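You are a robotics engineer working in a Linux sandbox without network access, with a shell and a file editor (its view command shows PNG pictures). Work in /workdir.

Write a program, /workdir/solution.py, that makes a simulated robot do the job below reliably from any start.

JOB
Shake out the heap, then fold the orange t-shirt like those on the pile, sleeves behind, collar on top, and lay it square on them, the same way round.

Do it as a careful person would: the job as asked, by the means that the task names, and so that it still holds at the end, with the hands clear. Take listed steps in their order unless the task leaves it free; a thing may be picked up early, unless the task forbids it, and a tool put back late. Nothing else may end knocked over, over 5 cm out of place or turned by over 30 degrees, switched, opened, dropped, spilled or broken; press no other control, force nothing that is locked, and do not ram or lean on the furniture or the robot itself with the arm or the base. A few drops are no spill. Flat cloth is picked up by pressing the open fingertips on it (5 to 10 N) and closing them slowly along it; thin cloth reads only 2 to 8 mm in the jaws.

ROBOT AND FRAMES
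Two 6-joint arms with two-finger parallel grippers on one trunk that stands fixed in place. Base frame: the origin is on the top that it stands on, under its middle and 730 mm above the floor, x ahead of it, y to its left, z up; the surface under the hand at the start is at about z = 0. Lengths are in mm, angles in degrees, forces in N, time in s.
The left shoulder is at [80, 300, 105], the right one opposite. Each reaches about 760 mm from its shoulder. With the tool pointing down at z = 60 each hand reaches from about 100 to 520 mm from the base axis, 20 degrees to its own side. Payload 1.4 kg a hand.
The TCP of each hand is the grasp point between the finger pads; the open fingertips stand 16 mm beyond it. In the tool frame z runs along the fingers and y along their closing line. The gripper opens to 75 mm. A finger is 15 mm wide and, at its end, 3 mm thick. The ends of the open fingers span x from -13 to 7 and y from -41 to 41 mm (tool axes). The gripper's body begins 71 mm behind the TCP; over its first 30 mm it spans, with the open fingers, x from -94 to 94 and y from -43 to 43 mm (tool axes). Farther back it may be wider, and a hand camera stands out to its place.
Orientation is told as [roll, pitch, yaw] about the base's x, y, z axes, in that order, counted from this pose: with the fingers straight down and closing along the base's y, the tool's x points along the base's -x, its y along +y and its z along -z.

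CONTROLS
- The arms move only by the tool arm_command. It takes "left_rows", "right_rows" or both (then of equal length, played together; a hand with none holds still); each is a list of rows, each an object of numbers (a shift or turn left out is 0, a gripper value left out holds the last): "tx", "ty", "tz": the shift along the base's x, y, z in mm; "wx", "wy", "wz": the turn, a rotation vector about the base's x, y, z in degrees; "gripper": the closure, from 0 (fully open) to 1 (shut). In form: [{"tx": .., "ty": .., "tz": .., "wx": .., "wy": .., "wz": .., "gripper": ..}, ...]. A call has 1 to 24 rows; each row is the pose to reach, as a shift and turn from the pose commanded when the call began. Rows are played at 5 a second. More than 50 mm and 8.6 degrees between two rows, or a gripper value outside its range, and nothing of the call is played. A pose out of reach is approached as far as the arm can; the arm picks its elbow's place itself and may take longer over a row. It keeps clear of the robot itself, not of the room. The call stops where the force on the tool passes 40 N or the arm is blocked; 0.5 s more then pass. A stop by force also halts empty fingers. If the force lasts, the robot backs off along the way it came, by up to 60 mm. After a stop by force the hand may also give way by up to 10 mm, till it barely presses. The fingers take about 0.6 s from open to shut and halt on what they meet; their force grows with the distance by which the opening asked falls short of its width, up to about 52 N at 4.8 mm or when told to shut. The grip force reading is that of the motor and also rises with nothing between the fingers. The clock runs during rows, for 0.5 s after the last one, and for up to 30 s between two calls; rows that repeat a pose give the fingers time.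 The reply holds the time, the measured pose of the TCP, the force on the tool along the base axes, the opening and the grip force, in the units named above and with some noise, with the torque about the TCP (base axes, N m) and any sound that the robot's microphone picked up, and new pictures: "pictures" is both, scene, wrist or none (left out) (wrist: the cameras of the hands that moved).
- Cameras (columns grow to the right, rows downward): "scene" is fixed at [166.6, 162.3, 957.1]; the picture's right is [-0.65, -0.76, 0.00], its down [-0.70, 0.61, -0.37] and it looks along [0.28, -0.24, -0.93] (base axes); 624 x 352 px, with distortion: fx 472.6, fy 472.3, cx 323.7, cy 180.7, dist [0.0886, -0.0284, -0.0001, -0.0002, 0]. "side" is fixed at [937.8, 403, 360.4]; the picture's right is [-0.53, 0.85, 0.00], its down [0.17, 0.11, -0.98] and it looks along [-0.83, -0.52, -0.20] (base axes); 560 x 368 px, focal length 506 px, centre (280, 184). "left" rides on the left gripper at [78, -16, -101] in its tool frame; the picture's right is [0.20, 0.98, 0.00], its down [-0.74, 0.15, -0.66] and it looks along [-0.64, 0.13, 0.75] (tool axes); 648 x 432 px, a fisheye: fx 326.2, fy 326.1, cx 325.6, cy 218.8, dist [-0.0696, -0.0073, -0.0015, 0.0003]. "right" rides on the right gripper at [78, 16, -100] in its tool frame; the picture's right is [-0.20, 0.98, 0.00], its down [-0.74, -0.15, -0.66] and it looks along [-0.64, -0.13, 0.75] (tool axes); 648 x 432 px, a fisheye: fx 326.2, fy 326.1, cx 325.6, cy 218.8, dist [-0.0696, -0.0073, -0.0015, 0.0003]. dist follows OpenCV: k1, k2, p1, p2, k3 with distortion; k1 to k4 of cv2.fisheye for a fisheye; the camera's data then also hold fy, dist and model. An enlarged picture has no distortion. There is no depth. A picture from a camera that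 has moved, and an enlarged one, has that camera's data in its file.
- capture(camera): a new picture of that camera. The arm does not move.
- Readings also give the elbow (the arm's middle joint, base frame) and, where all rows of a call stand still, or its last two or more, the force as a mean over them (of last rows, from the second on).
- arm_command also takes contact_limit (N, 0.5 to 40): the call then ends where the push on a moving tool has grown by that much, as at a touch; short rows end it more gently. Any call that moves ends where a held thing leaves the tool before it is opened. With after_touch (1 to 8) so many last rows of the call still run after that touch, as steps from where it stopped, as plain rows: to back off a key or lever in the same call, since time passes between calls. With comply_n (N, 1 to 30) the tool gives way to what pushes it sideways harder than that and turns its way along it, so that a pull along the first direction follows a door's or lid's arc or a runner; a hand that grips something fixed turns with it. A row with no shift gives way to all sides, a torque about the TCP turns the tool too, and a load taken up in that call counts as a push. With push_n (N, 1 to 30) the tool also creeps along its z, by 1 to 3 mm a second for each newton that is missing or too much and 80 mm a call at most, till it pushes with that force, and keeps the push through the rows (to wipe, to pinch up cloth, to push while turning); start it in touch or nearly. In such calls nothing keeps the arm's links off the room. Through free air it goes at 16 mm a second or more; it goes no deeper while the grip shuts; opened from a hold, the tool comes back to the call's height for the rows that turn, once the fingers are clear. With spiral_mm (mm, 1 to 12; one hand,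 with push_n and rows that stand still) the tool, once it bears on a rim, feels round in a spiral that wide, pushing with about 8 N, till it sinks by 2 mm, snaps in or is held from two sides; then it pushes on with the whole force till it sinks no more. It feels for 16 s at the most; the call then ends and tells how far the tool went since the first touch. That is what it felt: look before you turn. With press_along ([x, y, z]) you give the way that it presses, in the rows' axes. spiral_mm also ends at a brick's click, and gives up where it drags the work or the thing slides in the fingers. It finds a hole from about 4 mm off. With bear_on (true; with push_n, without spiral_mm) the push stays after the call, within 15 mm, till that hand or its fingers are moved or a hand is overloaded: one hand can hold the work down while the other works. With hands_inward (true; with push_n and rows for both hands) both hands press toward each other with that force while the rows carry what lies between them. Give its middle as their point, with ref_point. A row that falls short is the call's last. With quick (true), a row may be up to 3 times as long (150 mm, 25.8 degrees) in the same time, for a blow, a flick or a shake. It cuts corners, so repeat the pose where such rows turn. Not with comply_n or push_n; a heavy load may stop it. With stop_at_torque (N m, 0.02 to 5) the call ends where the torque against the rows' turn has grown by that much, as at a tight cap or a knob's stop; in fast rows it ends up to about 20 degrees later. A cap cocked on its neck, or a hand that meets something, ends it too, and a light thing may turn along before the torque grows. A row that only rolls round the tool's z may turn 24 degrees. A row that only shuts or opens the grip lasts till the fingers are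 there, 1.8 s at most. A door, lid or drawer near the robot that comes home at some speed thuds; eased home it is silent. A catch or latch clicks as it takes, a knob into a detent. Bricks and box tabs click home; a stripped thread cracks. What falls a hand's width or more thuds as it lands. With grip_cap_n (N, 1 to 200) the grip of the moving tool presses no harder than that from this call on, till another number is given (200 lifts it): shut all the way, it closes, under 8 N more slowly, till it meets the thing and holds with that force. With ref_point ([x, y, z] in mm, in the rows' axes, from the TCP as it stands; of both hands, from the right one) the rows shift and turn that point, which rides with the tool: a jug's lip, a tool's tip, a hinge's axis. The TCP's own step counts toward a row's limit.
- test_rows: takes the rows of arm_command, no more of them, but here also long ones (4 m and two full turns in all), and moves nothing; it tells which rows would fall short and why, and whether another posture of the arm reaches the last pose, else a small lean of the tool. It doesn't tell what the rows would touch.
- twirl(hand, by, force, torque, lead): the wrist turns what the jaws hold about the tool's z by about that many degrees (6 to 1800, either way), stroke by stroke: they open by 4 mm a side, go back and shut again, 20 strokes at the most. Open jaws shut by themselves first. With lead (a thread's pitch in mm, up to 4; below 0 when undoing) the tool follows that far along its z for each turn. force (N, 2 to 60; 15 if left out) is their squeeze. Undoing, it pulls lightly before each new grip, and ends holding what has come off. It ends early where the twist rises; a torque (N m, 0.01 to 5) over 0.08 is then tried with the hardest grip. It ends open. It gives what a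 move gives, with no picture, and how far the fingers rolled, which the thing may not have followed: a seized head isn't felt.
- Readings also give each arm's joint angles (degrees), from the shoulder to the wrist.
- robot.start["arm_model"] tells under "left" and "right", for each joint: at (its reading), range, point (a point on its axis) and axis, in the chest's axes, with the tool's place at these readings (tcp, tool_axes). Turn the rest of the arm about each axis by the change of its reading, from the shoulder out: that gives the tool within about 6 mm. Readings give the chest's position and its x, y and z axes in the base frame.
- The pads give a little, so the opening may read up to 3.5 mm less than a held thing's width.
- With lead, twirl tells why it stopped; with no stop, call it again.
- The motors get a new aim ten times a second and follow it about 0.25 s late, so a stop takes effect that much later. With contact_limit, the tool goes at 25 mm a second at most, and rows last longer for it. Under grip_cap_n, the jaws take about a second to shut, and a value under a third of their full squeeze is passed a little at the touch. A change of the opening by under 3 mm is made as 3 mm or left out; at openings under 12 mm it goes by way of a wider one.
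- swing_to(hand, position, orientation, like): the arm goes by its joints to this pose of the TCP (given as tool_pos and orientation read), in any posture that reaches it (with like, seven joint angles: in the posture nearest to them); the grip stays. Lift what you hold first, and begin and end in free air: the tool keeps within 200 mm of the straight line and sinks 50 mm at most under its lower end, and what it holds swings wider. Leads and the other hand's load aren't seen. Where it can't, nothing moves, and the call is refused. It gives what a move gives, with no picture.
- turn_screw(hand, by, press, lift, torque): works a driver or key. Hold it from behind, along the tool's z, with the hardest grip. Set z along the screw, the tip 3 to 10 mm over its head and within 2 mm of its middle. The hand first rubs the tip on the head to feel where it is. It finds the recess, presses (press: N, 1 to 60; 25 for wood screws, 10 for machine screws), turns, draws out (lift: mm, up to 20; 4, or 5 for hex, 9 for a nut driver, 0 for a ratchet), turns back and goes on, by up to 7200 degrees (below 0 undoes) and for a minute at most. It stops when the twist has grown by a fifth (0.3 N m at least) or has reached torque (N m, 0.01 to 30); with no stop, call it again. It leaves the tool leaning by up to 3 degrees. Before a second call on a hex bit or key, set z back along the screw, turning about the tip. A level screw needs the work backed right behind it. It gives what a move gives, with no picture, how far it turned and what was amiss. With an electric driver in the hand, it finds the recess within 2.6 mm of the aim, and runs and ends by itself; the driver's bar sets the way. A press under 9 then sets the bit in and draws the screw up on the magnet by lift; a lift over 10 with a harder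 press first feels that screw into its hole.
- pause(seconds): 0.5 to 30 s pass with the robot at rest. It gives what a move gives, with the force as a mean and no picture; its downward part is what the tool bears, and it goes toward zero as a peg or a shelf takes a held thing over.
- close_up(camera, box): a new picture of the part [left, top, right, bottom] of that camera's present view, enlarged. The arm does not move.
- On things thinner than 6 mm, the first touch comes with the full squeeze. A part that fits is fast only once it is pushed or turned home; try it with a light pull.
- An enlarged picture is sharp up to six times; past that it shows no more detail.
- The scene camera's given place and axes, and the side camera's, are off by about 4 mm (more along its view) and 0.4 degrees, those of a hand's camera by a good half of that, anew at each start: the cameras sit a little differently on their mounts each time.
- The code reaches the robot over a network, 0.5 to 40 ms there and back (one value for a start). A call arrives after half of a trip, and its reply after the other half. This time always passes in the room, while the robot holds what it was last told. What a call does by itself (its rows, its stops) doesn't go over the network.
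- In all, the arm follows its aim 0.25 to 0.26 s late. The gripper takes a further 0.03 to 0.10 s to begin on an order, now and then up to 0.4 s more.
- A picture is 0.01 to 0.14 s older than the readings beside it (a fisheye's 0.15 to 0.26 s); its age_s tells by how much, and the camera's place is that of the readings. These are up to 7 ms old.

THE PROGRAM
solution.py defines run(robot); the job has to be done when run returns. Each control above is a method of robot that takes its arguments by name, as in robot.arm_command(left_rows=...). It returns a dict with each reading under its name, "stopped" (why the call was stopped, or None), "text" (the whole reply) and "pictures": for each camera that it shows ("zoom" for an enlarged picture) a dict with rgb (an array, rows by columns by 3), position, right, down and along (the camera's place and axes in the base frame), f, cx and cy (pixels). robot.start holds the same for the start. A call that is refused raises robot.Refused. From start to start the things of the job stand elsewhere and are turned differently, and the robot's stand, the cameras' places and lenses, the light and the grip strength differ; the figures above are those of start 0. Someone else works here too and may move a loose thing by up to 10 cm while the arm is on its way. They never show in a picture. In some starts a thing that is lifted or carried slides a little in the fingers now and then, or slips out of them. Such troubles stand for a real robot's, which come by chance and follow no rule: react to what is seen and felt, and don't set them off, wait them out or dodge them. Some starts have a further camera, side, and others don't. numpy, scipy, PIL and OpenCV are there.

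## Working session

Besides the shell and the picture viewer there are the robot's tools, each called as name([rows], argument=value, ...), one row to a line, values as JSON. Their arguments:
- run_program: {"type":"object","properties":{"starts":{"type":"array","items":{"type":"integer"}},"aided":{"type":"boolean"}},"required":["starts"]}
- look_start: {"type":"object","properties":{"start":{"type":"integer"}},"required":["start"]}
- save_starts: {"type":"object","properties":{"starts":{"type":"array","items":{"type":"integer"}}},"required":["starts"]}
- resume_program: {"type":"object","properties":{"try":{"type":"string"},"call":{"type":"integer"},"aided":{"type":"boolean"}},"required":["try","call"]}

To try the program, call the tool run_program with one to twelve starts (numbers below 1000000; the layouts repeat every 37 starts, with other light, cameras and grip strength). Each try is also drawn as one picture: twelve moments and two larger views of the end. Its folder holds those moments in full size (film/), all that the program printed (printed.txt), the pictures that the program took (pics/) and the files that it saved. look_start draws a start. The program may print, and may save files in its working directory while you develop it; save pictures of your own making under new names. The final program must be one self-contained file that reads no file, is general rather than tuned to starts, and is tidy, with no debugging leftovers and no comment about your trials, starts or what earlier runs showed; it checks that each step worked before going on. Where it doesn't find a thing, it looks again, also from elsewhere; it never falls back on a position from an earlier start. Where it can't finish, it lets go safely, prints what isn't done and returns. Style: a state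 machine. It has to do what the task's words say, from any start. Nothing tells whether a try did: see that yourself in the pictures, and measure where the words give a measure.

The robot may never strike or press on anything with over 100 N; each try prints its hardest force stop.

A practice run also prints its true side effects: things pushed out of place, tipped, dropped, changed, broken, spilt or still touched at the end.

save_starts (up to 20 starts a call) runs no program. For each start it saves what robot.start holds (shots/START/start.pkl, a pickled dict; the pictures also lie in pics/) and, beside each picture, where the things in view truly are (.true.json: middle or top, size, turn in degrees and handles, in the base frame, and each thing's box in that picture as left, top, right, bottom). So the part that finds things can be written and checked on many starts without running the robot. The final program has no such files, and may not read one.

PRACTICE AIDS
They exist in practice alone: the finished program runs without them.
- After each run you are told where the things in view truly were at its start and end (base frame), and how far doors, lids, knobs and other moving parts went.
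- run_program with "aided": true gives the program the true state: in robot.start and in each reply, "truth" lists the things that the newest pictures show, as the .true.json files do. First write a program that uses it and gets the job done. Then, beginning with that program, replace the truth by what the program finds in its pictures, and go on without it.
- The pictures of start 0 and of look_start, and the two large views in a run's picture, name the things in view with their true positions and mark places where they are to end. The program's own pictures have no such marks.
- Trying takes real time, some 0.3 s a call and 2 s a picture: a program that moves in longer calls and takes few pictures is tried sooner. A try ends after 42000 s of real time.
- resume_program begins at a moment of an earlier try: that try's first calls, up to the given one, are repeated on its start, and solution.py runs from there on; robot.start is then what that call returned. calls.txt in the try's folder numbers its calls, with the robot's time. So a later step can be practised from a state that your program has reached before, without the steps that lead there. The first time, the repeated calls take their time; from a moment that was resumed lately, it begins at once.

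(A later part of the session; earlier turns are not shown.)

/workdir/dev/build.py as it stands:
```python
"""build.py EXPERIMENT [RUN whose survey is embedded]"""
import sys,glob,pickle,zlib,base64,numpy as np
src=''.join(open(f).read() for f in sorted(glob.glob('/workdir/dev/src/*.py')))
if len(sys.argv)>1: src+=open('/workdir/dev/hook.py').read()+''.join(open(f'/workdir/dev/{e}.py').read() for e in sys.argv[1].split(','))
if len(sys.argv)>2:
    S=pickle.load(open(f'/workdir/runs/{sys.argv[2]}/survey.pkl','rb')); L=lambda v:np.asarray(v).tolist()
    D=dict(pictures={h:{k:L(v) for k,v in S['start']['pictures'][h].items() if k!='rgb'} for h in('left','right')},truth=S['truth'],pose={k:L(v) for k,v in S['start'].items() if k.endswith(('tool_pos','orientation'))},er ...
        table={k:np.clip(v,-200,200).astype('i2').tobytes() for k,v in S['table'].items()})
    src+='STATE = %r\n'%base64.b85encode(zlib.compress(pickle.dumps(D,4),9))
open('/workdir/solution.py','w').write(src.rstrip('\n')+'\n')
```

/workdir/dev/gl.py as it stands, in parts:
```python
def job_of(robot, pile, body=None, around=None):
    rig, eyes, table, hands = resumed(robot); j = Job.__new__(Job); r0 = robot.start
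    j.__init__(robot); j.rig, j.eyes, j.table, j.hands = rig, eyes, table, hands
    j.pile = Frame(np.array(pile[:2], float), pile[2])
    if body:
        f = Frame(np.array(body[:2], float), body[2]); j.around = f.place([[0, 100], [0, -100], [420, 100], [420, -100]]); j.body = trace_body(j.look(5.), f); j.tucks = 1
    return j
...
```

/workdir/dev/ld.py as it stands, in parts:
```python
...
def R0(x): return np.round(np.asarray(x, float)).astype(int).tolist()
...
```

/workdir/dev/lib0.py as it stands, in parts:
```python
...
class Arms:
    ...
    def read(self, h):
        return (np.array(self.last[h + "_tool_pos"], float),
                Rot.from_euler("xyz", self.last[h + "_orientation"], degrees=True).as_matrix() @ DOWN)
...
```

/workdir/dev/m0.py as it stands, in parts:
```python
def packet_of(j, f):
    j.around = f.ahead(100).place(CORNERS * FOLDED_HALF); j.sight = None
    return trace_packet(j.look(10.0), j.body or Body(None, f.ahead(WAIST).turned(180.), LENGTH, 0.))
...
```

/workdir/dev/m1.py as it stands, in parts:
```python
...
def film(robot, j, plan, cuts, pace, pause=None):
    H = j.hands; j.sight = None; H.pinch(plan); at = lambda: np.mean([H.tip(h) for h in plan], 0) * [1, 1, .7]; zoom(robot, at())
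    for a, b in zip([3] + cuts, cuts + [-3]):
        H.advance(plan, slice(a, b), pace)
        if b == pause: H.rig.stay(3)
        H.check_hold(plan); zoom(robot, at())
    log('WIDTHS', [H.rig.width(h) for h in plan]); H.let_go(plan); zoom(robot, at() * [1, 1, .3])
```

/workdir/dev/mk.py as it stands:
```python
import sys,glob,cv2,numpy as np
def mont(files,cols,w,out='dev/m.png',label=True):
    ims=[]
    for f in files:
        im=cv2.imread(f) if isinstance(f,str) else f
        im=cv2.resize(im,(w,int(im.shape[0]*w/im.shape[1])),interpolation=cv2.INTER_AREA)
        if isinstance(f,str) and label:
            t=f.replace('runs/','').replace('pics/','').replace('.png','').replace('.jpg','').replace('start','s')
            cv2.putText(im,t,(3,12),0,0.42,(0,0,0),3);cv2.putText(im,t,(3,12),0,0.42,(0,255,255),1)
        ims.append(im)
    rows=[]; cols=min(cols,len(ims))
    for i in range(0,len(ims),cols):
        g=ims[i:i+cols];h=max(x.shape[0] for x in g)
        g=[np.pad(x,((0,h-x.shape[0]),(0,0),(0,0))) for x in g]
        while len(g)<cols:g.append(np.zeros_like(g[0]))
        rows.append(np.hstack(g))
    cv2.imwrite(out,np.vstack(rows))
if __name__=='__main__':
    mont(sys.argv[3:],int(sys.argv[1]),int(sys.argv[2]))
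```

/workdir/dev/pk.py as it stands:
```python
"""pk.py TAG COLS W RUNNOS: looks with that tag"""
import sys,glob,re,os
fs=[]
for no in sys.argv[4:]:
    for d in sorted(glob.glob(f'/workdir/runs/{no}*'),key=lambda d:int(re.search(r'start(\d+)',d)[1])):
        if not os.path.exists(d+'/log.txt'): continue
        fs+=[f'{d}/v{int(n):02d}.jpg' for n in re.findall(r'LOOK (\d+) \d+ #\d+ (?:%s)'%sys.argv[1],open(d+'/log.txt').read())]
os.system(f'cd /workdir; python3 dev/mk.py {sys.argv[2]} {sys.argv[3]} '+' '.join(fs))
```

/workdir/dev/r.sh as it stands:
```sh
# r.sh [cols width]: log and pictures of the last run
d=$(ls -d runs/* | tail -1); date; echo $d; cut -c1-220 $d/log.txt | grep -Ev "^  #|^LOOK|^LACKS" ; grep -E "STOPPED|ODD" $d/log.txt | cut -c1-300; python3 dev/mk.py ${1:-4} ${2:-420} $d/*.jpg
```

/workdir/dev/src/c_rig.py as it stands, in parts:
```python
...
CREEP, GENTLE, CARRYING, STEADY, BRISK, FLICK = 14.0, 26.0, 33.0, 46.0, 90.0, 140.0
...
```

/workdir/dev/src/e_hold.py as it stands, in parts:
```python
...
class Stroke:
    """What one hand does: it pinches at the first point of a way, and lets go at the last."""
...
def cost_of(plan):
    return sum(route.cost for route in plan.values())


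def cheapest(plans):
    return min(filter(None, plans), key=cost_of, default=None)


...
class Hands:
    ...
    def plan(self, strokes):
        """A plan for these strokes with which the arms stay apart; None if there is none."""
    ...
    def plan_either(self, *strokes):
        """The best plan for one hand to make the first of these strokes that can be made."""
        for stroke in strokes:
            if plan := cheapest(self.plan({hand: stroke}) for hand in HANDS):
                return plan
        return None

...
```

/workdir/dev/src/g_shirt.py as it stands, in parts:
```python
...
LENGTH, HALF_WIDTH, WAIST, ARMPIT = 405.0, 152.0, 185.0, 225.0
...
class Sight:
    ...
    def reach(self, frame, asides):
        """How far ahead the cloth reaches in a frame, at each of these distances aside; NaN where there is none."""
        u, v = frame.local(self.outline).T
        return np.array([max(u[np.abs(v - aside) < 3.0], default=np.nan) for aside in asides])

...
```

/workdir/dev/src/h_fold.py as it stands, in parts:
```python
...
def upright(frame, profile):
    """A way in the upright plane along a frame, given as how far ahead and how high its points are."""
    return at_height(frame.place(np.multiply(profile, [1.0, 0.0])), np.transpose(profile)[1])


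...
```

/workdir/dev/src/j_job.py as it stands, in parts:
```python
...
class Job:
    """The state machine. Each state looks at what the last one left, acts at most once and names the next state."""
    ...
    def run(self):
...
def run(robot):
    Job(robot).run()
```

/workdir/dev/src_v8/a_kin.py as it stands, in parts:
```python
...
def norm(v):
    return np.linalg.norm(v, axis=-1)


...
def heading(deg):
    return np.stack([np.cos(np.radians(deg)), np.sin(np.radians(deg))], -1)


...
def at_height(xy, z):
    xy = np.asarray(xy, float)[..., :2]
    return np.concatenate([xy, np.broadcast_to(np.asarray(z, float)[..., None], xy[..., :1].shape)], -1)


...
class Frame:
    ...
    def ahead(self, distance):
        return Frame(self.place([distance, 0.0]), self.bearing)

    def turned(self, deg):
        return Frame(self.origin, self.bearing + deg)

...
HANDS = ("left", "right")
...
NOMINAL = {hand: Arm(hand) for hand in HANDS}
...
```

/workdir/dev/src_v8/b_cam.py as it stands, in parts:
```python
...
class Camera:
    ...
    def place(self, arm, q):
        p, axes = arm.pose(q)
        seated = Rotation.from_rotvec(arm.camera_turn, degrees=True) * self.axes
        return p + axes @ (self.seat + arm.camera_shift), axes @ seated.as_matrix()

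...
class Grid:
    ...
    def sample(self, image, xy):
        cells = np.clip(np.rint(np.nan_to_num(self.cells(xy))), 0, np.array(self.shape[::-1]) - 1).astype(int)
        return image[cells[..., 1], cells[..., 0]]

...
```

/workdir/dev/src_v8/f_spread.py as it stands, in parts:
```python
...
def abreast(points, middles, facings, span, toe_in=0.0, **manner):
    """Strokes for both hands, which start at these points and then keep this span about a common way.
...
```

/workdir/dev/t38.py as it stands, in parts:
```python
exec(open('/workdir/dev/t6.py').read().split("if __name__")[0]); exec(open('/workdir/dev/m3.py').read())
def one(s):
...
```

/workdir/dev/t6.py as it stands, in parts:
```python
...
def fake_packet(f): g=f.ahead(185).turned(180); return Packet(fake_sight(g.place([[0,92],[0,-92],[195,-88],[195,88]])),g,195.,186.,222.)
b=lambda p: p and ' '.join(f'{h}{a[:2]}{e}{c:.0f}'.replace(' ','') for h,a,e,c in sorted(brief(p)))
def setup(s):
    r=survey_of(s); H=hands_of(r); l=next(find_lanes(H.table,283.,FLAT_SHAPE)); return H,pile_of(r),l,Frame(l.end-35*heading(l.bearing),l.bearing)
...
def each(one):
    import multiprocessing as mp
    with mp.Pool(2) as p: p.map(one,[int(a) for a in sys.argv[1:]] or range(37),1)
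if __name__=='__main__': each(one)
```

```bash
cd /workdir; cat > dev/t39.py <<'E'
src=open('/workdir/dev/t6.py').read().replace("if __name__=='__main__': each(one)","")
exec(src)
def one(s):
    H,pile,l,f=setup(s); c=lambda p:p and round(cost_of(p),1); P=fake_packet(f); g=P.frame
    prof=[[90,20],[130,20],[175,22],[210,40]]
    one=H.plan_either(Stroke(upright(g,prof),g.bearing+90,15.,bank=-10.,opening=75.))
    way=upright(g,prof); pts=at_height(g.place([[90,-55],[90,55]]),20.)
    two=H.plan(abreast(pts,way,np.full(4,f.bearing),110.,toe_in=90.,leeway=90.,wipe=0.))
    pin=Stroke(upright(g,[[25,8]]*4),g.bearing+90,90.,opening=75.); br=Stroke(upright(g,prof),g.bearing+90,15.,opening=75.)
    pb=cheapest(H.plan(dict(zip(HANDS,p))) for p in((pin,br),(br,pin)))
    e=g.place([[220,90],[220,0],[220,-90]])
    print(s,R0(l.end),int(l.bearing),'foot',[int(norm(e-NOMINAL[h].foot[:2]).min()) for h in HANDS],int(norm(e).min()),'one',b(one),'two',c(two),'pin',c(pb),'pile',R0(pile.origin),int(pile.bearing),flush=True)
each(one)
E
time python3 dev/t39.py | sort -n
```

```text
0 [240, -320] 24 foot [571, 86] 300 one r(0,0)(0,0,15)1 two 12.8 pin None pile [431, 169] 19
1 [220, -290] 18 foot [530, 94] 258 one r(0,0)(-45,0,-15)8 two 7.9 pin None pile [438, 166] 9
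2 [210, -250] 12 foot [480, 88] 215 one r(0,0)(-15,0,-15)4 two 15.8 pin None pile [410, 173] 21
3 [260, -320] 30 foot [584, 97] 317 one r(0,0)(0,0,0)0 two 12.8 pin 17.9 pile [471, 174] -23
4 [200, 250] -18 foot [78, 488] 213 one None two None pin None pile [-118, 259] 93
5 [240, -280] 24 foot [532, 108] 265 one r(0,0)(15,0,15)2 two 9.7 pin None pile [483, 217] 11
6 [250, -280] 30 foot [543, 105] 277 one r(0,0)(0,0,15)2 two 8.1 pin None pile [125, -533] 173
7 [190, -260] 12 foot [488, 66] 212 one None two None pin None pile [372, 154] 1
8 [210, -290] 18 foot [528, 84] 253 one None two 22.8 pin None pile [421, 155] 9
9 [170, -20] -18 foot [224, 216] 103 one r(0,0)(0,10,0)0 two 6.1 pin 17.8 pile [343, 277] 1
10 [280, -390] 36 foot [667, 124] 396 one r(0,0)(0,0,0)0 two 21.6 pin None pile [520, 101] 4
11 [190, -260] 12 foot [488, 66] 212 one None two None pin None pile [400, 144] 0
12 [210, -230] 12 foot [460, 98] 198 one r(0,0)(0,10,-15)2 two 15.4 pin 14.5 pile [388, 208] 29
13 [250, -280] 30 foot [543, 105] 277 one r(0,0)(0,0,15)2 two 4.2 pin None pile [473, 203] -22
14 [220, -290] 18 foot [530, 94] 258 one r(0,0)(15,10,15)5 two 8.1 pin None pile [412, 163] 21
15 [190, -220] 12 foot [448, 83] 178 one None two None pin 22.6 pile [393, 203] 3
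16 [190, -230] 12 foot [458, 82] 187 one None two None pin None pile [345, 210] -8
17 [230, -230] 24 foot [481, 113] 218 one r(0,0)(-15,10,-15)3 two 8.0 pin None pile [200, -555] -179
18 [180, -200] 12 foot [427, 70] 156 one r(0,0)(0,10,0)5 two None pin 17.2 pile [334, 204] 10
19 [250, -260] 30 foot [523, 118] 260 one r(0,0)(15,0,15)3 two 6.5 pin 17.1 pile [460, 240] -2
20 [200, -250] 12 foot [479, 79] 209 one None two None pin None pile [402, 173] 7
21 [260, -310] 30 foot [574, 99] 308 one r(0,0)(0,0,0)1 two 10.2 pin None pile [442, 193] 8
22 [210, -320] 18 foot [558, 70] 280 one r(0,0)(-45,20,-15)11 two 24.0 pin None pile [405, 89] -29
23 [200, -260] 12 foot [489, 75] 217 one None two 17.6 pin None pile [387, 140] 10
24 [230, -270] 24 foot [520, 106] 252 one r(0,0)(15,0,15)4 two 3.6 pin None pile [461, 231] 13
25 [220, 240] -36 foot [104, 510] 235 one l(0,0)(-15,10,-15)5 two 6.8 pin None pile [-148, 180] 148
26 [200, -260] 18 foot [498, 75] 222 one None two None pin None pile [388, 196] 7
27 [220, -250] 24 foot [499, 98] 229 one r(0,0)(-30,10,-15)6 two 6.4 pin None pile [391, 245] -13
28 [200, -250] 18 foot [488, 78] 213 one None two None pin None pile [370, 227] -11
29 [220, -220] 24 foot [470, 109] 204 one r(0,0)(-15,10,-15)3 two 7.7 pin 11.9 pile [454, 267] -5
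30 [230, 230] -42 foot [106, 513] 240 one r(0,10)(0,30,0)3 two 7.9 pin None pile [-169, 159] 139
31 [230, -240] 24 foot [491, 110] 226 one r(0,0)(-15,10,-15)4 two 7.5 pin 16.0 pile [430, 248] 2
32 [170, 20] 18 foot [216, 224] 103 one l(0,0)(0,10,0)0 two 6.2 pin 20.8 pile [-63, 477] 58
33 [270, -330] 30 foot [596, 105] 330 one r(0,0)(0,0,0)0 two 11.0 pin 21.6 pile [515, 145] -11
34 [230, -290] 30 foot [550, 83] 276 one r(0,0)(0,10,15)3 two 11.5 pin None pile [476, 175] -12
35 [190, -250] 12 foot [478, 71] 204 one None two None pin None pile [326, 158] 25
36 [260, -300] 30 foot [564, 103] 299 one r(0,0)(0,0,15)1 two 7.1 pin None pile [456, 201] 3
real	1m28.999s
user	2m30.288s
sys	0m3.067s
```

```bash
cd /workdir; cat > dev/m3.py <<'E'

def plan_double2(hands, body, drawn=80., sweep=95., dz=-6., toe=130.):
    frame, wipe = body.frame, at_height(-sweep * heading(body.frame.bearing), dz)
    for inset, span in itertools.product((14.0, 28.0, 42.0, 56.0, 76.0), (128.0, 144.0)):
        asides = np.array([span, -span]) / 2
        along = body.sight.reach(frame, [56.0, -56.0]).min() - inset - 5.0 * min(hands.misses, 2)
        points = at_height(frame.place(np.c_[[along] * 2, asides]), 3.0)
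        end = 2.0 * body.length - LENGTH - along + 36.0 + drawn
        way = upright(frame, [[along, 3], [along - 5, 60], [along - 10, 120], [along - 20, 175], [along - 90, 180], [end + 105, 160], [end + 55, 120], [end + 20, 75], [end, 26]])
        strokes = abreast(points, way, np.full(9, frame.bearing), span, toe_in=toe, leeway=45.0, opening=46.0, wipe=wipe)
        if plan := hands.table.grid.sample(hands.table.inland, points).min() > 22.0 and hands.plan(strokes):
            return plan
E
cat > dev/m2.py <<'E'

def main(robot):
    if robot.start['time_s'] < 1: return Job(robot).run()
    j = job_of(robot, (474, 202, -23), (209, -303, 32))
    film(robot, j, plan_double2(j.hands, j.body), [6, 8], CARRYING)
    j.body = replace(j.body, frame=j.body.frame.ahead(80.))
    packet_of(j, j.body.frame.ahead(WAIST).turned(180.))
E
python3 dev/build.py m0,trace,gl,x1,m1,m3,m2 045_start13
```

```text
(no output)
```

resume_program(try="047_start13", call=180, aided=true)

```text
start 13: the program ran to its end; ended at 310 s after 33 calls; force stops 0; side effects: none; picture: runs/068_start13/film.png
truly, at the start (base frame, mm): orange t-shirt middle [435.0, -253.0, 31.0], its own corners (two of the hem, then the upper outer ends) [[502.0, -254.0, 2.0], [447.0, -255.0, 2.0], [406.0, -156.0, 1.0], [487.0, -331.0, 1.0]], the middle of its top edge [333.0, -238.0, 2.0], 21% lying open; folded blue t-shirt middle [473.0, 203.0, 39.0], turned 66.0 degrees; folded white t-shirt middle [479.0, 206.0, 18.0], turned 63.0 degrees; linen board middle [476.0, 207.0, 4.0], turned 65.0 degrees; small wash basket middle [151.0, -614.0, 33.0], turned 93.0 degrees
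truly, at the end (base frame, mm): orange t-shirt middle [333.0, -223.0, 17.0], its own corners (two of the hem, then the upper outer ends) [[293.0, -272.0, 3.0], [276.0, -223.0, 5.0], [270.0, -248.0, 23.0], [350.0, -220.0, 6.0]], the middle of its top edge [265.0, -245.0, 47.0], 25% lying open
```

```bash
cd /workdir; sh dev/r.sh 4 400
```

```text
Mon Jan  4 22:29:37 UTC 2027
runs/068_start13
BODY [209, -305] 32 len 402 k 4.3 [86, 92, 94, 96, 92, 90, 81] [86, 93, 99, 97, 90, 76, 80]
PINCH [('r', (15, 10, 0), (15, 10, 0), 1.7), ('l', (0, -30, 0), (0, -10, -15), 3.5)]
WIDTHS [2.5, 4.4]
PACKET [413, -166] 216.4 [212, 201, 236] fill 0.83
```

View /workdir/dev/m.png

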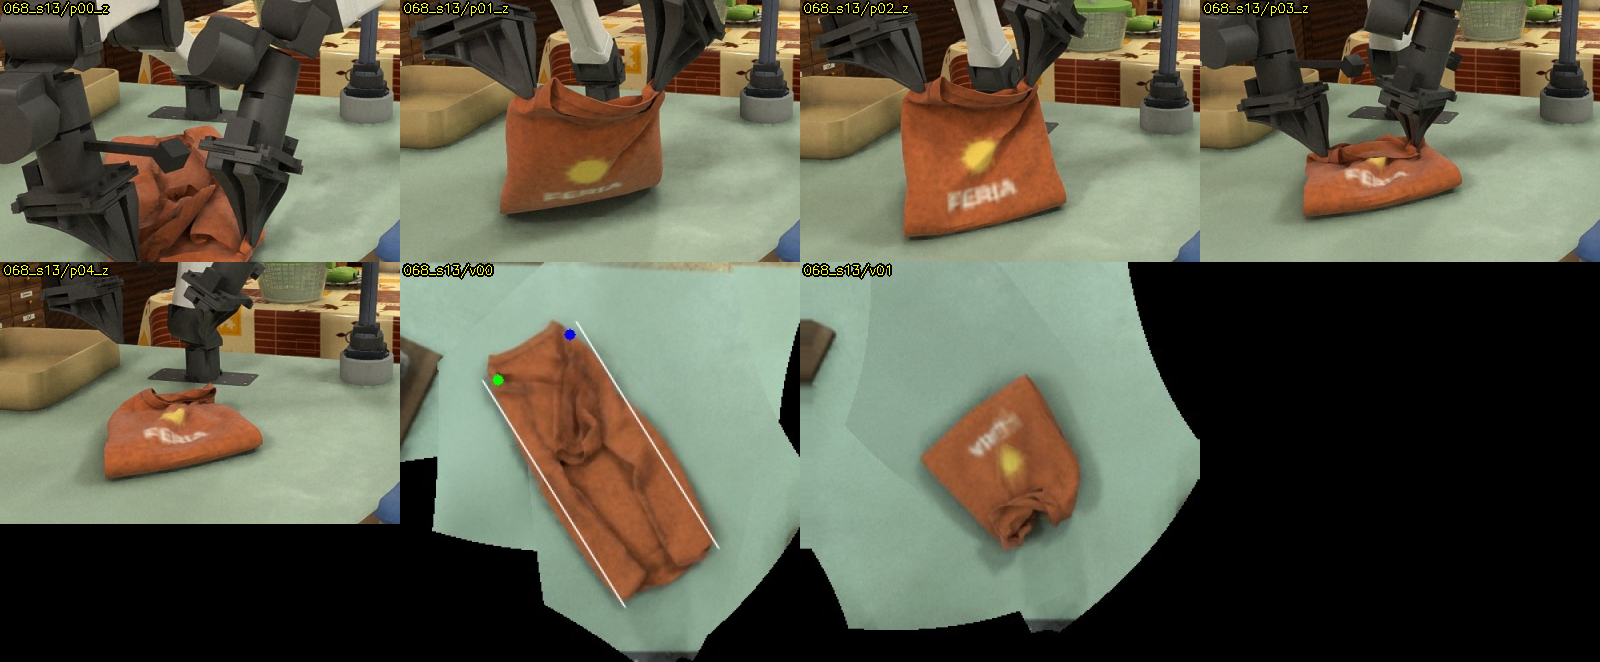

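```bash
cd /workdir; cat > dev/m3.py <<'E'

def plan_double2(hands, body, down, wipe=(30., 0.), toe=130., opening=46., slant=0., inset=14., leeway=45., span=128., bank=0.):
    frame = body.frame; wipe = at_height(-wipe[0] * heading(frame.bearing), wipe[1])
    asides = np.array([span, -span]) / 2
    along = body.sight.reach(frame, [56.0, -56.0]).min() - inset
    points = at_height(frame.place(np.c_[[along] * 2, asides]), 3.0)
    way = upright(frame.ahead(along), [[0, 3], [-5, 60], [-10, 120], [-20, 175], [-90, 180], *down])
    strokes = abreast(points, way, np.full(len(way), frame.bearing), span, toe_in=toe, leeway=leeway, opening=opening, wipe=wipe, slant=slant)
    return hands.plan(strokes)
E
cat > dev/m2.py <<'E'

def main(robot):
    if robot.start['time_s'] < 1: return Job(robot).run()
    j = job_of(robot, (474, 202, -23), (209, -303, 32))
    film(robot, j, plan_double2(j.hands, j.body, [[-180, 165], [-250, 135], [-305, 95]], (40., -10.)), [9], CARRYING)
    j.body = replace(j.body, frame=j.body.frame.ahead(60.))
    packet_of(j, j.body.frame.ahead(WAIST).turned(180.))
E
python3 dev/build.py m0,trace,gl,x1,m1,m3,m2 045_start13
```

```text
(no output)
```

resume_program(try="047_start13", call=180, aided=true)

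```text
start 13: the program ran to its end; ended at 305 s after 29 calls; force stops 0; side effects: none; picture: runs/069_start13/film.png
truly, at the start (base frame, mm): orange t-shirt middle [435.0, -253.0, 31.0], its own corners (two of the hem, then the upper outer ends) [[502.0, -254.0, 2.0], [447.0, -255.0, 2.0], [406.0, -156.0, 1.0], [487.0, -331.0, 1.0]], the middle of its top edge [333.0, -238.0, 2.0], 21% lying open; folded blue t-shirt middle [473.0, 203.0, 39.0], turned 66.0 degrees; folded white t-shirt middle [479.0, 206.0, 18.0], turned 63.0 degrees; linen board middle [476.0, 207.0, 4.0], turned 65.0 degrees; small wash basket middle [151.0, -614.0, 33.0], turned 93.0 degrees
truly, at the end (base frame, mm): orange t-shirt middle [314.0, -235.0, 18.0], its own corners (two of the hem, then the upper outer ends) [[288.0, -275.0, 3.0], [270.0, -226.0, 6.0], [218.0, -251.0, 19.0], [315.0, -233.0, 5.0]], the middle of its top edge [304.0, -245.0, 31.0], 25% lying open
```

```bash
cd /workdir; sh dev/r.sh 3 450
```

```text
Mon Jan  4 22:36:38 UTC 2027
runs/069_start13
BODY [209, -304] 32 len 402 k 4.3 [87, 92, 95, 96, 92, 90, 81] [87, 94, 99, 96, 90, 76, 80]
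PINCH [('r', (15, 10, 0), (15, 10, 0), 1.7), ('l', (0, -30, 0), (0, -20, -15), 4.1)]
WIDTHS [3.0, 4.0]
PACKET [396, -178] 216.0 [204, 197, 236] fill 0.88
```

View /workdir/dev/m.png

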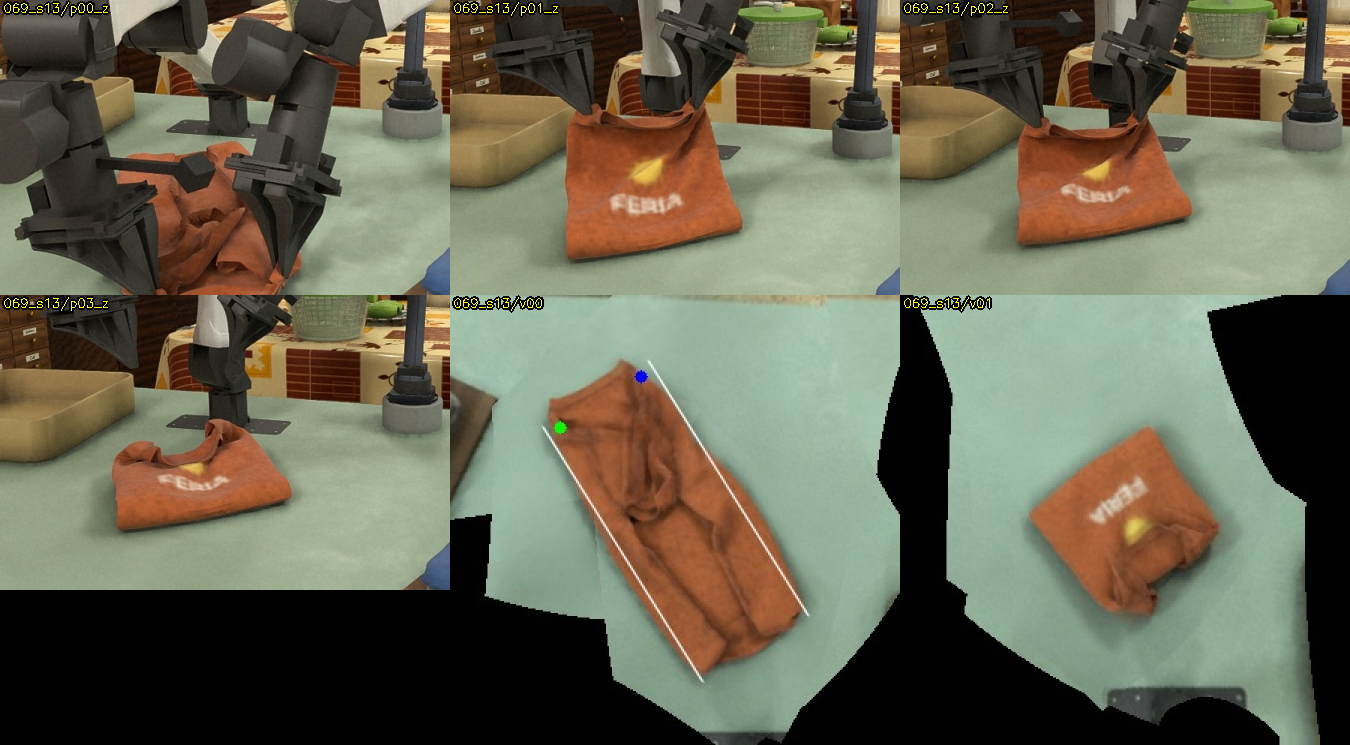

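```bash
cd /workdir; ls runs/047_start13 runs/054_start13; for d in runs/04[6-9]* runs/05[0-6]*; do echo == $d; grep -E "PINCH|PACKET|WIDTHS" $d/log.txt | tail -4 | cut -c1-150; done
```

```text
runs/047_start13:
calls.txt
film
film.png
log.txt
look00.pkl
look01.pkl
look02.pkl
look03.pkl
look04.pkl
look05.pkl
p00_z.jpg
pics
printed.txt
solution.py
v00.jpg
v01.jpg
v02.jpg
v03.jpg
v04.jpg
v05.jpg

runs/054_start13:
calls.txt
film
film.png
log.txt
look00.pkl
look01.pkl
look02.pkl
p00_z.jpg
p01_z.jpg
p02_z.jpg
p03_z.jpg
p04_z.jpg
p05_z.jpg
p06_z.jpg
p07_z.jpg
p08_z.jpg
p09_z.jpg
pics
printed.txt
solution.py
v00.jpg
v01.jpg
v02.jpg
== runs/046_start13
PINCH [('r', (15, 10, 0), (15, 20, 0), 2.2), ('l', (0, -30, 0), (0, -10, -15), 3.9)]
PACKET [361, -204] 217.8 [174, 179] fill 0.68
PINCH [('l', (0, 0, 0), (0, -20, 15), 4.0), ('r', (0, 0, 0), (0, -20, 15), 4.1)]
WIDTHS [6.1, 4.8]
== runs/047_start13
PINCH [('r', (0, -20, 0), (0, 0, 0), 1.0)]
PINCH [('l', (30, -30, 0), (30, 10, -45), 11.7), ('r', (-15, 20, 0), (-15, 0, 0), 2.9)]
PACKET [345, -209] 213.2 [237, 209] fill 0.88
    flush_look([o.stroke.way[0] for o in plan.values()]); log('PINCH', brief(plan)); return old(self, plan, *a)
== runs/048_start13
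PACKET [348, -213] 212.3 [237, 201] fill 0.90
PINCH [('l', (0, -30, 0), (0, 0, 15), 5.6)]
WIDTHS [4.8]
== runs/049_start13
PACKET [348, -213] 212.2 [237, 202] fill 0.90
PINCH [('l', (-15, 0, 0), (-15, -20, 15), 4.1), ('r', (0, 0, 0), (0, -20, 15), 3.9)]
== runs/050_start13
PACKET [347, -214] 212.3 [236, 202] fill 0.90
== runs/051_start13
PACKET [348, -213] 212.3 [237, 202] fill 0.90
PINCH [('r', (0, -10, 0), (0, 0, 30), 3.7), ('l', (15, 0, 0), (15, -40, 0), 5.7)]
WIDTHS [4.2, 4.9]
== runs/052_start13
== runs/053_start13
== runs/054_start13
PINCH [('r', (-15, 10, 0), (-15, 10, -15), 2.2), ('l', (0, -30, 0), (0, -20, -30), 6.3)]
PACKET [377, -199] 214.3 [195, 202] fill 0.84
PINCH [('l', (0, 40, 0), (0, -10, 0), 10.9), ('r', (0, -10, 0), (0, -10, 15), 7.3)]
WIDTHS [9.1, 6.3]
== runs/055_start13
PACKET [348, -213] 212.3 [238, 201] fill 0.90
PINCH [('l', (15, 10, 0), (15, -30, -15), 17.4), ('r', (0, -10, 0), (0, -10, 30), 9.3)]
WIDTHS [7.4, 7.0]
== runs/056_start13
PACKET [348, -213] 212.3 [237, 202] fill 0.90
PINCH [('l', (0, 10, 0), (0, -20, -15), 17.3), ('r', (0, -20, 0), (0, -20, 15), 5.6)]
WIDTHS [8.2, 7.4]
```

```bash
cd /workdir; for n in 046 047 054 056; do echo "=== $n"; awk '/^def main\(robot\):$/{p=1} p' runs/${n}_start13/solution.py | grep -v "^STATE" | cut -c1-330 | tail -14; done; grep -n "toe_in\|def plan_double" -A0 runs/047_start13/solution.py | cut -c1-250; grep -n "def plan_tray" -A22 runs/056_start13/solution.py | cut -c1-260; grep -n "def plan_double" -A16 dev/src_v7/h_fold.py
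```

```text
=== 046
def main(robot):
    if robot.start['time_s'] < 1: return Job(robot).run()
    j = job_of(robot, (474, 202, -21.5), (229, -300, 33))
    while j.fold_sides() is State.FOLD_SIDES: pass
    j.fold_in_half(); log('NOTE packet at call', robot.n)
    p = trace_packet(j.look(10.0), j.body.frame.ahead(WAIST).turned(180.0))
    film(robot, j, plan_carry(j.hands, p, j.pile), [6, 8, 11, 14, 17], CARRYING, 11)
    inspect_pile(j.eyes, j.pile); zoom(robot, at_height(j.pile.origin, 60.))
=== 047
def main(robot):
    if robot.start['time_s'] < 1: return Job(robot).run()
    j = job_of(robot, (474, 202, -23), (229, -300, 33))
    while j.fold_sides() is State.FOLD_SIDES: pass
    j.fold_in_half()
    p = trace_packet(j.look(10.0), j.body.frame.ahead(WAIST).turned(180.0)); log('NOTE packet at call', robot.n); zoom(robot, at_height(p.frame.origin, 0))
    film(robot, j, plan_lift(j.hands, p, j.pile), [6, 8, 11, 14, 17], CARRYING, 11); finish(robot, j)
=== 054
def main(robot):
    if robot.start['time_s'] < 1: return Job(robot).run()
    j = job_of(robot, (474, 202, -23), (209, -303, 32))
    j.make(plan_double(j.hands, j.body, 48.), CARRYING); p, lower = packet_after(robot, j)
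    film(robot, j, plan_lift(j.hands, p, j.pile, lower - 24.), [5, 8, 11, 14, 16], CARRYING, 11); check(robot, j)
=== 056
def main(robot):
    if robot.start['time_s'] < 1: return Job(robot).run()
    j = job_of(robot, (474, 202, -23)); p = packet_of(j, Frame(np.array([345., -209.]), 213.2))
    film(robot, j, plan_tray(j.hands, p, j.pile, 140.), [6, 10, 12], CARRYING); check(robot, j)
976:def abreast(points, middles, facings, span, toe_in=0.0, **manner):
--
979:    The lines in which the hands close are turned toward each other by toe_in.
--
983:    return {hand: Stroke(np.vstack([point, (middles + side * aside)[1:]]), facings - side * toe_in, **manner)
--
1373:def plan_double(hands, body):
--
1382:                          toe_in=130.0, leeway=45.0, opening=46.0, wipe=wipe)
--
1412:        strokes = abreast(points, way, facings, norm(points[0] - points[1]), toe_in=90.0, slant=10.0, leeway=leeway,
--
1794:def plan_double(hands, body, gap=10., toe=165.):
--
1801:        strokes = abreast(points, arc(points.mean(0), end, 160.0 - 0.8 * inset), np.full(9, frame.bearing), span, toe_in=toe, leeway=45.0, opening=46.0, wipe=wipe, slant=np.linspace(0, -25., 9))
--
1812:        strokes = abreast(points, way, facings, norm(points[0] - points[1]), toe_in=90.0, slant=slant, leeway=leeway, opening=opening, press=press)
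1878:def plan_tray(hands, packet, pile, hang, inset=26., opening=66., slant=6., press=8., wipe=30., low=12., **manner):
1879-    sides = [packet.frame.ahead(hang).turned(deg) for deg in (-90.0, 90.0)]
1880-    points = at_height([side.place([packet.sight.reach(side, [0.0])[0] - inset, 0.0]) for side in sides], 3.0)
1881-    a, b = points.mean(0), pile.place([packet.length / 2 - hang, 0.])
1882-    way = np.vstack([np.linspace(a, at_height(a, 150.), 4), np.linspace(at_height(a, 170.), at_height(b, 170.), 6)[1:-1], np.linspace(at_height(b, 160.), at_height(b, PILE_TOP + low), 4)])
1883-    facings = np.interp(np.arange(len(way)), [3, 8], [facing_of(points), pile.bearing])
1884-    for leeway in (15.0, 45.0):
1885-        strokes = abreast(points, way, facings, norm(points[0] - points[1]), toe_in=90.0, slant=slant, leeway=leeway, opening=opening, press=press, strictness=30., **manner)
1886-        for stroke in strokes.values(): stroke.wipe = at_height(-wipe * heading(stroke.across[-1]), 0.0)
1887-        if plan := hands.plan(strokes): return plan
1888:def plan_tray(hands, packet, pile, hang, inset=26., opening=66., slant=6., press=8., wipe=30., low=12., pitch=20., back=55., high=135., **manner):
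1889-    sides = [packet.frame.ahead(hang).turned(deg) for deg in (-90.0, 90.0)]
1890-    points = at_height([side.place([packet.sight.reach(side, [0.0])[0] - inset, 0.0]) for side in sides], 3.0)
1891-    raised = upright(Frame(points.mean(0)[:2], facing_of(points)), np.array([[0, 3.], [10, 35], [30, 75], [45, 110]]), 0.)
1892-    laid = upright(pile.ahead(packet.length / 2 - hang), np.array([[-back, high], [-.7 * back, high - 28], [-.3 * back, 80], [0, PILE_TOP + low]]), 0.)
1893-    way = np.vstack([raised, np.linspace(at_height(raised[-1], high), laid[0], 5)[1:-1], laid]); n = np.arange(len(way))
1894-    facings = np.interp(n, [3, 7], [facing_of(points), pile.bearing])
1895-    for leeway in (5.0, 20.0):
1896-        strokes = abreast(points, way, facings, norm(points[0] - points[1]), toe_in=90.0, slant=slant, leeway=leeway, opening=opening, press=press, strictness=30., **manner)
1897-        for side, stroke in zip((1, -1), strokes.values()):
1898-            stroke.wipe = at_height(-wipe * heading(stroke.across[-1]), 0.0); stroke.bank = side * np.interp(n, [0, 4], [-pitch / 2, pitch / 2])
1899-        if plan := hands.plan(strokes): return plan
1900-# ======== tracing of the real job
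1901-TAG = ['']; PEND = []
1902-def flush_look(marks=(), lines=(), tag=''):
1903-    if PEND:
1904-        eyes, s, call, extra = PEND.pop(); n, SPY[0].n = SPY[0].n, call
1905-        save_sight(SPY[0], eyes, s, '%d #%d %s %s' % (NLOOK[0], call, TAG[0], tag), marks, list(lines) + extra); SPY[0].n = n
1906-def wrapped(owner, name):
1907-    def deco(f):
1908-        old = owner[name] if isinstance(owner, dict) else getattr(owner, name)
1909-        def new(*a, **k): return f(old, *a, **k)
1910-        owner.__setitem__(name, new) if isinstance(owner, dict) else setattr(owner, name, new)
32:def plan_double(hands, body):
33-    """A plan to take the strip by its shoulders and lay them on the hem, which turns it face up."""
34-    frame, wipe = body.frame, at_height(-30.0 * heading(body.frame.bearing), 3.0)
35-    for inset, span in itertools.product((14.0, 28.0, 42.0, 56.0, 76.0), (132.0, 148.0)):
36-        asides = np.array([span, -span]) / 2
37-        along = body.sight.reach(frame, [60.0, -60.0]).min() - inset - 5.0 * min(hands.misses, 2)
38-        points = at_height(frame.place(np.c_[[along] * 2, asides]), 3.0)
39-        end = at_height(frame.place([2.0 * body.length - LENGTH - along + 24.0, 0.0]), 26.0)
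40-        strokes = abreast(points, arc(points.mean(0), end, 160.0 - 0.8 * inset), np.full(9, frame.bearing), span,
41-                          toe_in=130.0, leeway=45.0, opening=46.0, wipe=wipe)
42-        if plan := hands.table.grid.sample(hands.table.inland, points).min() > 22.0 and hands.plan(strokes):
43-            return plan
44-    return None
45-
46-
47-# ---------------------------------------------------------------- stacking
48-
```

```bash
cd /workdir; python3 dev/pk.py stack 6 280 045 047 066
```

```text
(no output)
```

View /workdir/dev/m.png

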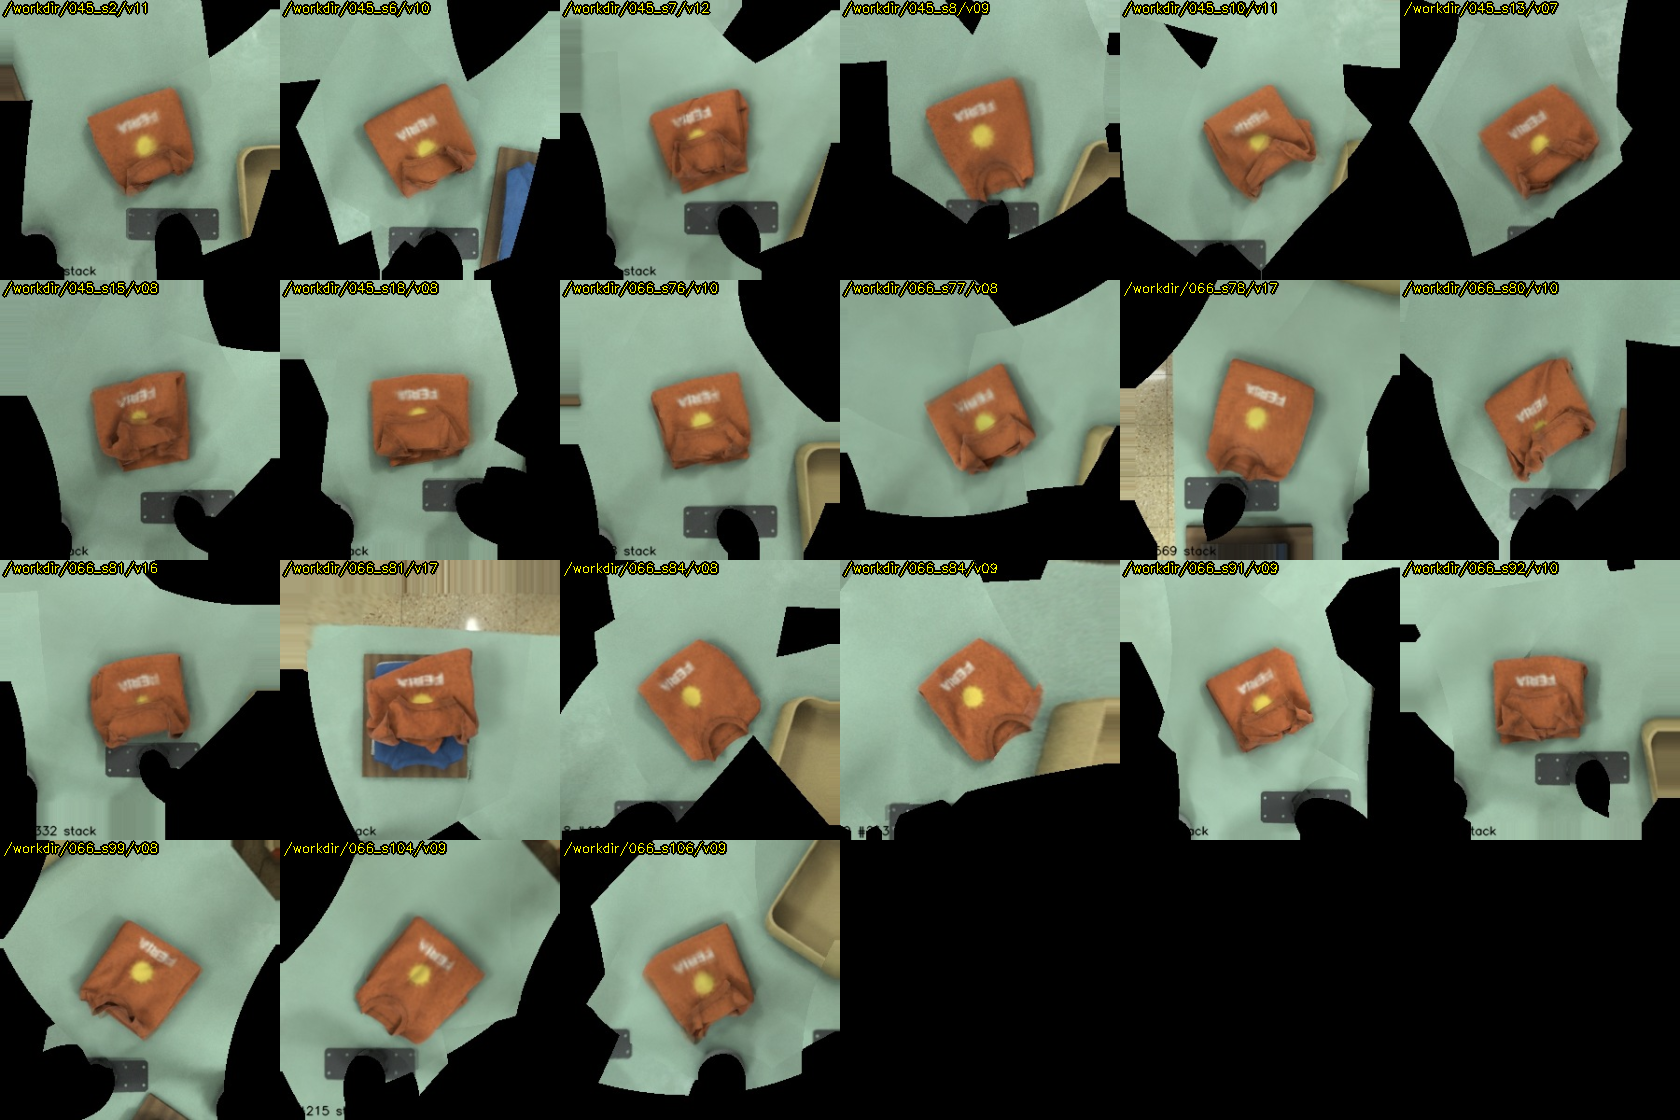

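```bash
cd /workdir; for d in runs/045* runs/066*; do echo -n "${d#runs/} "; awk '/fold_sides -> FOLD_IN_HALF/{p=1} p&&/^PINCH/{print; n=0; q=1; p=0} q&&/^  #/{n++; if(n==3){print "       " $0; q=0}}' $d/log.txt | tail -2| cut -c1-190; done
```

```text
045_start0 045_start10 PINCH [('l', (-30, -40, 0), (-45, -40, -30), 12.5), ('r', (0, 10, 0), (0, 0, 0), 1.9)]
         #239 t=415.8 (+1.1, 2 rows, real 2866) l [511, -152, 34] F[-2, 0, 0] w4.2 r [600, -250, 35] F[5, 1, 0] w4.2  
045_start13 PINCH [('r', (15, 10, 0), (15, 10, 0), 1.7), ('l', (0, -30, 0), (0, -10, -15), 3.9)]
         #175 t=265.1 (+0.7, 1 rows, real 1324) l [493, -50, 22] F[-2, 1, 0] w3.4 r [571, -156, 32] F[-4, 0, -1] w4.0  
045_start15 PINCH [('r', (30, 0, 0), (30, 10, -15), 3.2), ('l', (0, -40, 0), (0, -10, -15), 4.7)]
         #185 t=289.9 (+0.9, 2 rows, real 1525) l [511, -97, 9] F[1, -3, 7] w3.6 r [534, -232, 19] F[0, 0, 6] w3.3  
045_start18 PINCH [('l', (-15, -40, 0), (-15, -20, 0), 6.6), ('r', (0, -20, 0), (0, 0, 15), 4.4)]
         #190 t=299.4 (+0.9, 2 rows, real 1800) l [484, -99, 29] F[0, 0, 1] w3.4 r [502, -229, 24] F[-2, 0, 1] w4.5  
045_start2 PINCH [('r', (15, 10, 0), (15, 0, -15), 1.9), ('l', (0, -30, 0), (0, 0, -15), 3.2)]
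         #234 t=389.6 (+1.3, 2 rows, real 2647) l [509, -78, 23] F[-3, 2, 4] w3.2 r [561, -192, 16] F[-1, 1, 5] w3.0  
045_start22 PINCH [('l', (-60, -40, 0), (-75, 0, 0), 14.6), ('r', (0, -10, 0), (0, 0, 0), 4.8)]
         #202 t=326.4 (+0.9, 2 rows, real 2181) l [508, -146, 30] F[-4, 4, 0] w2.9 r [218, -370, 18] F[-2, 0, 2] w3.8  
045_start25 PINCH [('r', (15, -20, 0), (15, -10, 15), 2.4), ('l', (-15, 10, 0), (-15, 0, 0), 1.2)]
         #179 t=287.3 (+0.7, 1 rows, real 2011) l [555, 86, 27] F[-3, 0, 0] w3.4 r [486, -14, 25] F[3, 2, 1] w2.3  
045_start3 PINCH [('l', (-45, -40, 0), (-60, 0, 0), 11.9), ('r', (0, 0, 0), (0, 10, 0), 4.0)]
         #213 t=352.4 (+1.2, 1 rows, real 2795) l [483, -110, 12] F[1, 0, 7] w4.4 r [260, -387, 16] F[0, 0, 8] w4.6  
045_start6 PINCH [('l', (-15, -40, 0), (-15, -20, -15), 7.0), ('r', (-15, -30, 0), (-15, 0, 0), 2.4)]
         #213 t=358.2 (+0.9, 2 rows, real 2371) l [540, -68, 19] F[0, -2, 1] w3.4 r [589, -190, 21] F[4, 2, 0] w4.0  
045_start7 PINCH [('r', (15, 0, 0), (15, 0, -15), 2.5), ('l', (0, -30, 0), (0, 0, -15), 3.6)]
         #257 t=452.4 (+1.2, 2 rows, real 3023) l [480, -113, 27] F[4, -4, 0] w3.9 r [519, -237, 26] F[0, 0, 0] w3.9  
045_start8 PINCH [('r', (15, 10, 0), (15, 0, -15), 1.8), ('l', (0, -40, 0), (0, -10, -15), 5.4)]
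         #203 t=326.6 (+1.0, 2 rows, real 2180) l [517, -136, 36] F[-1, 0, 0] w3.0 r [569, -241, 26] F[2, 0, 0] w3.6  
066_start104 PINCH [('l', (-15, 20, 0), (0, 0, 0), 3.9), ('r', (0, -20, 0), (0, 0, 15), 1.9)]
         #206 t=346.2 (+0.8, 1 rows, real 1747) l [527, 22, 28] F[4, -2, 1] w3.4 r [442, -62, 22] F[2, 2, 0] w2.7  
066_start106 PINCH [('r', (0, -40, 0), (0, -20, 15), 6.5), ('l', (15, 0, 0), (15, 0, -15), 1.1)]
         #213 t=360.9 (+1.1, 2 rows, real 1770) l [462, 223, 23] F[3, -2, 0] w2.2 r [510, 106, 23] F[-1, 0, 0] w4.2  
066_start76 PINCH [('r', (15, 20, 0), (15, 10, 0), 1.6), ('l', (0, -40, 0), (0, -10, -15), 4.7)]
         #218 t=368.8 (+1.5, 2 rows, real 1823) l [541, -117, 31] F[-1, 0, 0] w3.8 r [581, -239, 22] F[-1, 1, -1] w4.5  
066_start77 PINCH [('r', (0, 30, 0), (0, 0, 0), 3.0), ('l', (0, -40, 0), (0, -10, -30), 6.3)]
         #190 t=314.5 (+0.9, 2 rows, real 1470) l [539, -73, 17] F[2, -3, 0] w3.5 r [608, -191, 26] F[6, -2, 1] w3.2  
066_start78 PINCH [('l', (-15, 10, 0), (-15, 0, 15), 4.0), ('r', (0, -30, 0), (0, -10, 15), 3.6)]
         #559 t=854.7 (+0.7, 1 rows, real 3474) l [536, 188, 26] F[-1, -1, 0] w4.4 r [482, 82, 32] F[-1, 1, 0] w4.4  
066_start80 PINCH [('r', (15, 10, 0), (15, 10, 0), 1.8), ('l', (0, -30, 0), (0, -10, -15), 4.4)]
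         #219 t=369.6 (+1.2, 3 rows, real 1776) l [494, -66, 17] F[2, -3, 6] w3.2 r [555, -175, 17] F[-3, -1, 7] w3.0  
066_start81 PINCH [('l', (0, -40, 0), (0, -10, -15), 6.1), ('r', (-15, -10, 0), (-15, 10, 15), 3.7)]
         #321 t=591.4 (+1.3, 2 rows, real 2877) l [479, -150, 25] F[-3, 3, 0] w4.0 r [505, -274, 22] F[0, 1, 0] w4.0  
066_start84 PINCH [('l', (-30, -40, 0), (-30, -30, -45), 13.0), ('r', (0, 20, 0), (0, 0, 0), 2.8)]
         #183 t=289.3 (+1.2, 2 rows, real 1171) l [502, -139, 35] F[3, -4, 0] w3.4 r [598, -231, 31] F[2, 0, -1] w2.9  
066_start91 PINCH [('l', (-15, -30, 0), (-15, -10, -15), 3.4), ('r', (15, 10, 0), (15, 0, 0), 1.2)]
         #209 t=349.8 (+0.7, 1 rows, real 1576) l [532, -33, 21] F[3, -2, 0] w3.6 r [581, -139, 31] F[-6, -2, -1] w4.1  
066_start92 PINCH [('l', (-15, -40, 0), (-15, -30, 0), 7.1), ('r', (0, -10, 0), (0, 0, 15), 3.9)]
         #220 t=372.1 (+0.9, 2 rows, real 1985) l [474, -99, 29] F[1, -3, 0] w4.2 r [498, -228, 23] F[-3, -1, 0] w4.5  
066_start96 066_start99 PINCH [('r', (15, -20, 0), (15, -10, 15), 2.9), ('l', (-15, 10, 0), (-15, 0, 0), 1.4)]
         #186 t=296.1 (+0.8, 1 rows, real 1436) l [548, 83, 29] F[4, -1, 0] w3.1 r [475, -12, 25] F[-2, -1, 0] w3.1  
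```

```bash
cd /workdir; cat > dev/m3.py <<'E'

def plan_double2(hands, body, down, wipe=(30., 0.), toe=130., opening=46., pitch=0., inset=14., leeway=45., span=128., widen=0., strictness=1., out=0.):
    frame = body.frame
    asides = np.array([span, -span]) / 2
    along = body.sight.reach(frame, [56.0, -56.0]).min() - inset
    points = at_height(frame.place(np.c_[[along] * 2, asides]), 3.0)
    way = upright(frame.ahead(along), [[0, 3], [-5, 60], [-10, 120], [-20, 175], [-90, 180], *down]); n = np.arange(len(way))
    strokes = abreast(points, way, np.full(len(way), frame.bearing), span + widen * np.interp(n, [0, 2], [0, 1]), toe_in=toe, leeway=leeway, opening=opening, strictness=strictness)
    p = pitch * np.interp(n, [3, len(way) - 2], [0, 1])
    for side, s in zip((1, -1), strokes.values()):
        s.slant = p * np.cos(np.radians(toe)); s.bank = side * p * np.sin(np.radians(toe)); s.wipe = at_height(-wipe[0] * heading(frame.bearing) + side * out * heading(frame.bearing + 90.), wipe[1])
    return hands.plan(strokes)
E
cat > dev/m2.py <<'E'

def main(robot):
    if robot.start['time_s'] < 1: return Job(robot).run()
    j = job_of(robot, (474, 202, -23), (209, -303, 32))
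    film(robot, j, plan_double2(j.hands, j.body, [[-180, 160], [-250, 120], [-290, 70], [-310, 26]], (40., 6.), toe=165., pitch=30., widen=16., strictness=3., leeway=30.), [9], CARRYING)
    j.body = replace(j.body, frame=j.body.frame.ahead(60.))
    packet_of(j, j.body.frame.ahead(WAIST).turned(180.))
E
python3 dev/build.py m0,trace,gl,x1,m1,m3,m2 045_start13
```

```text
(no output)
```

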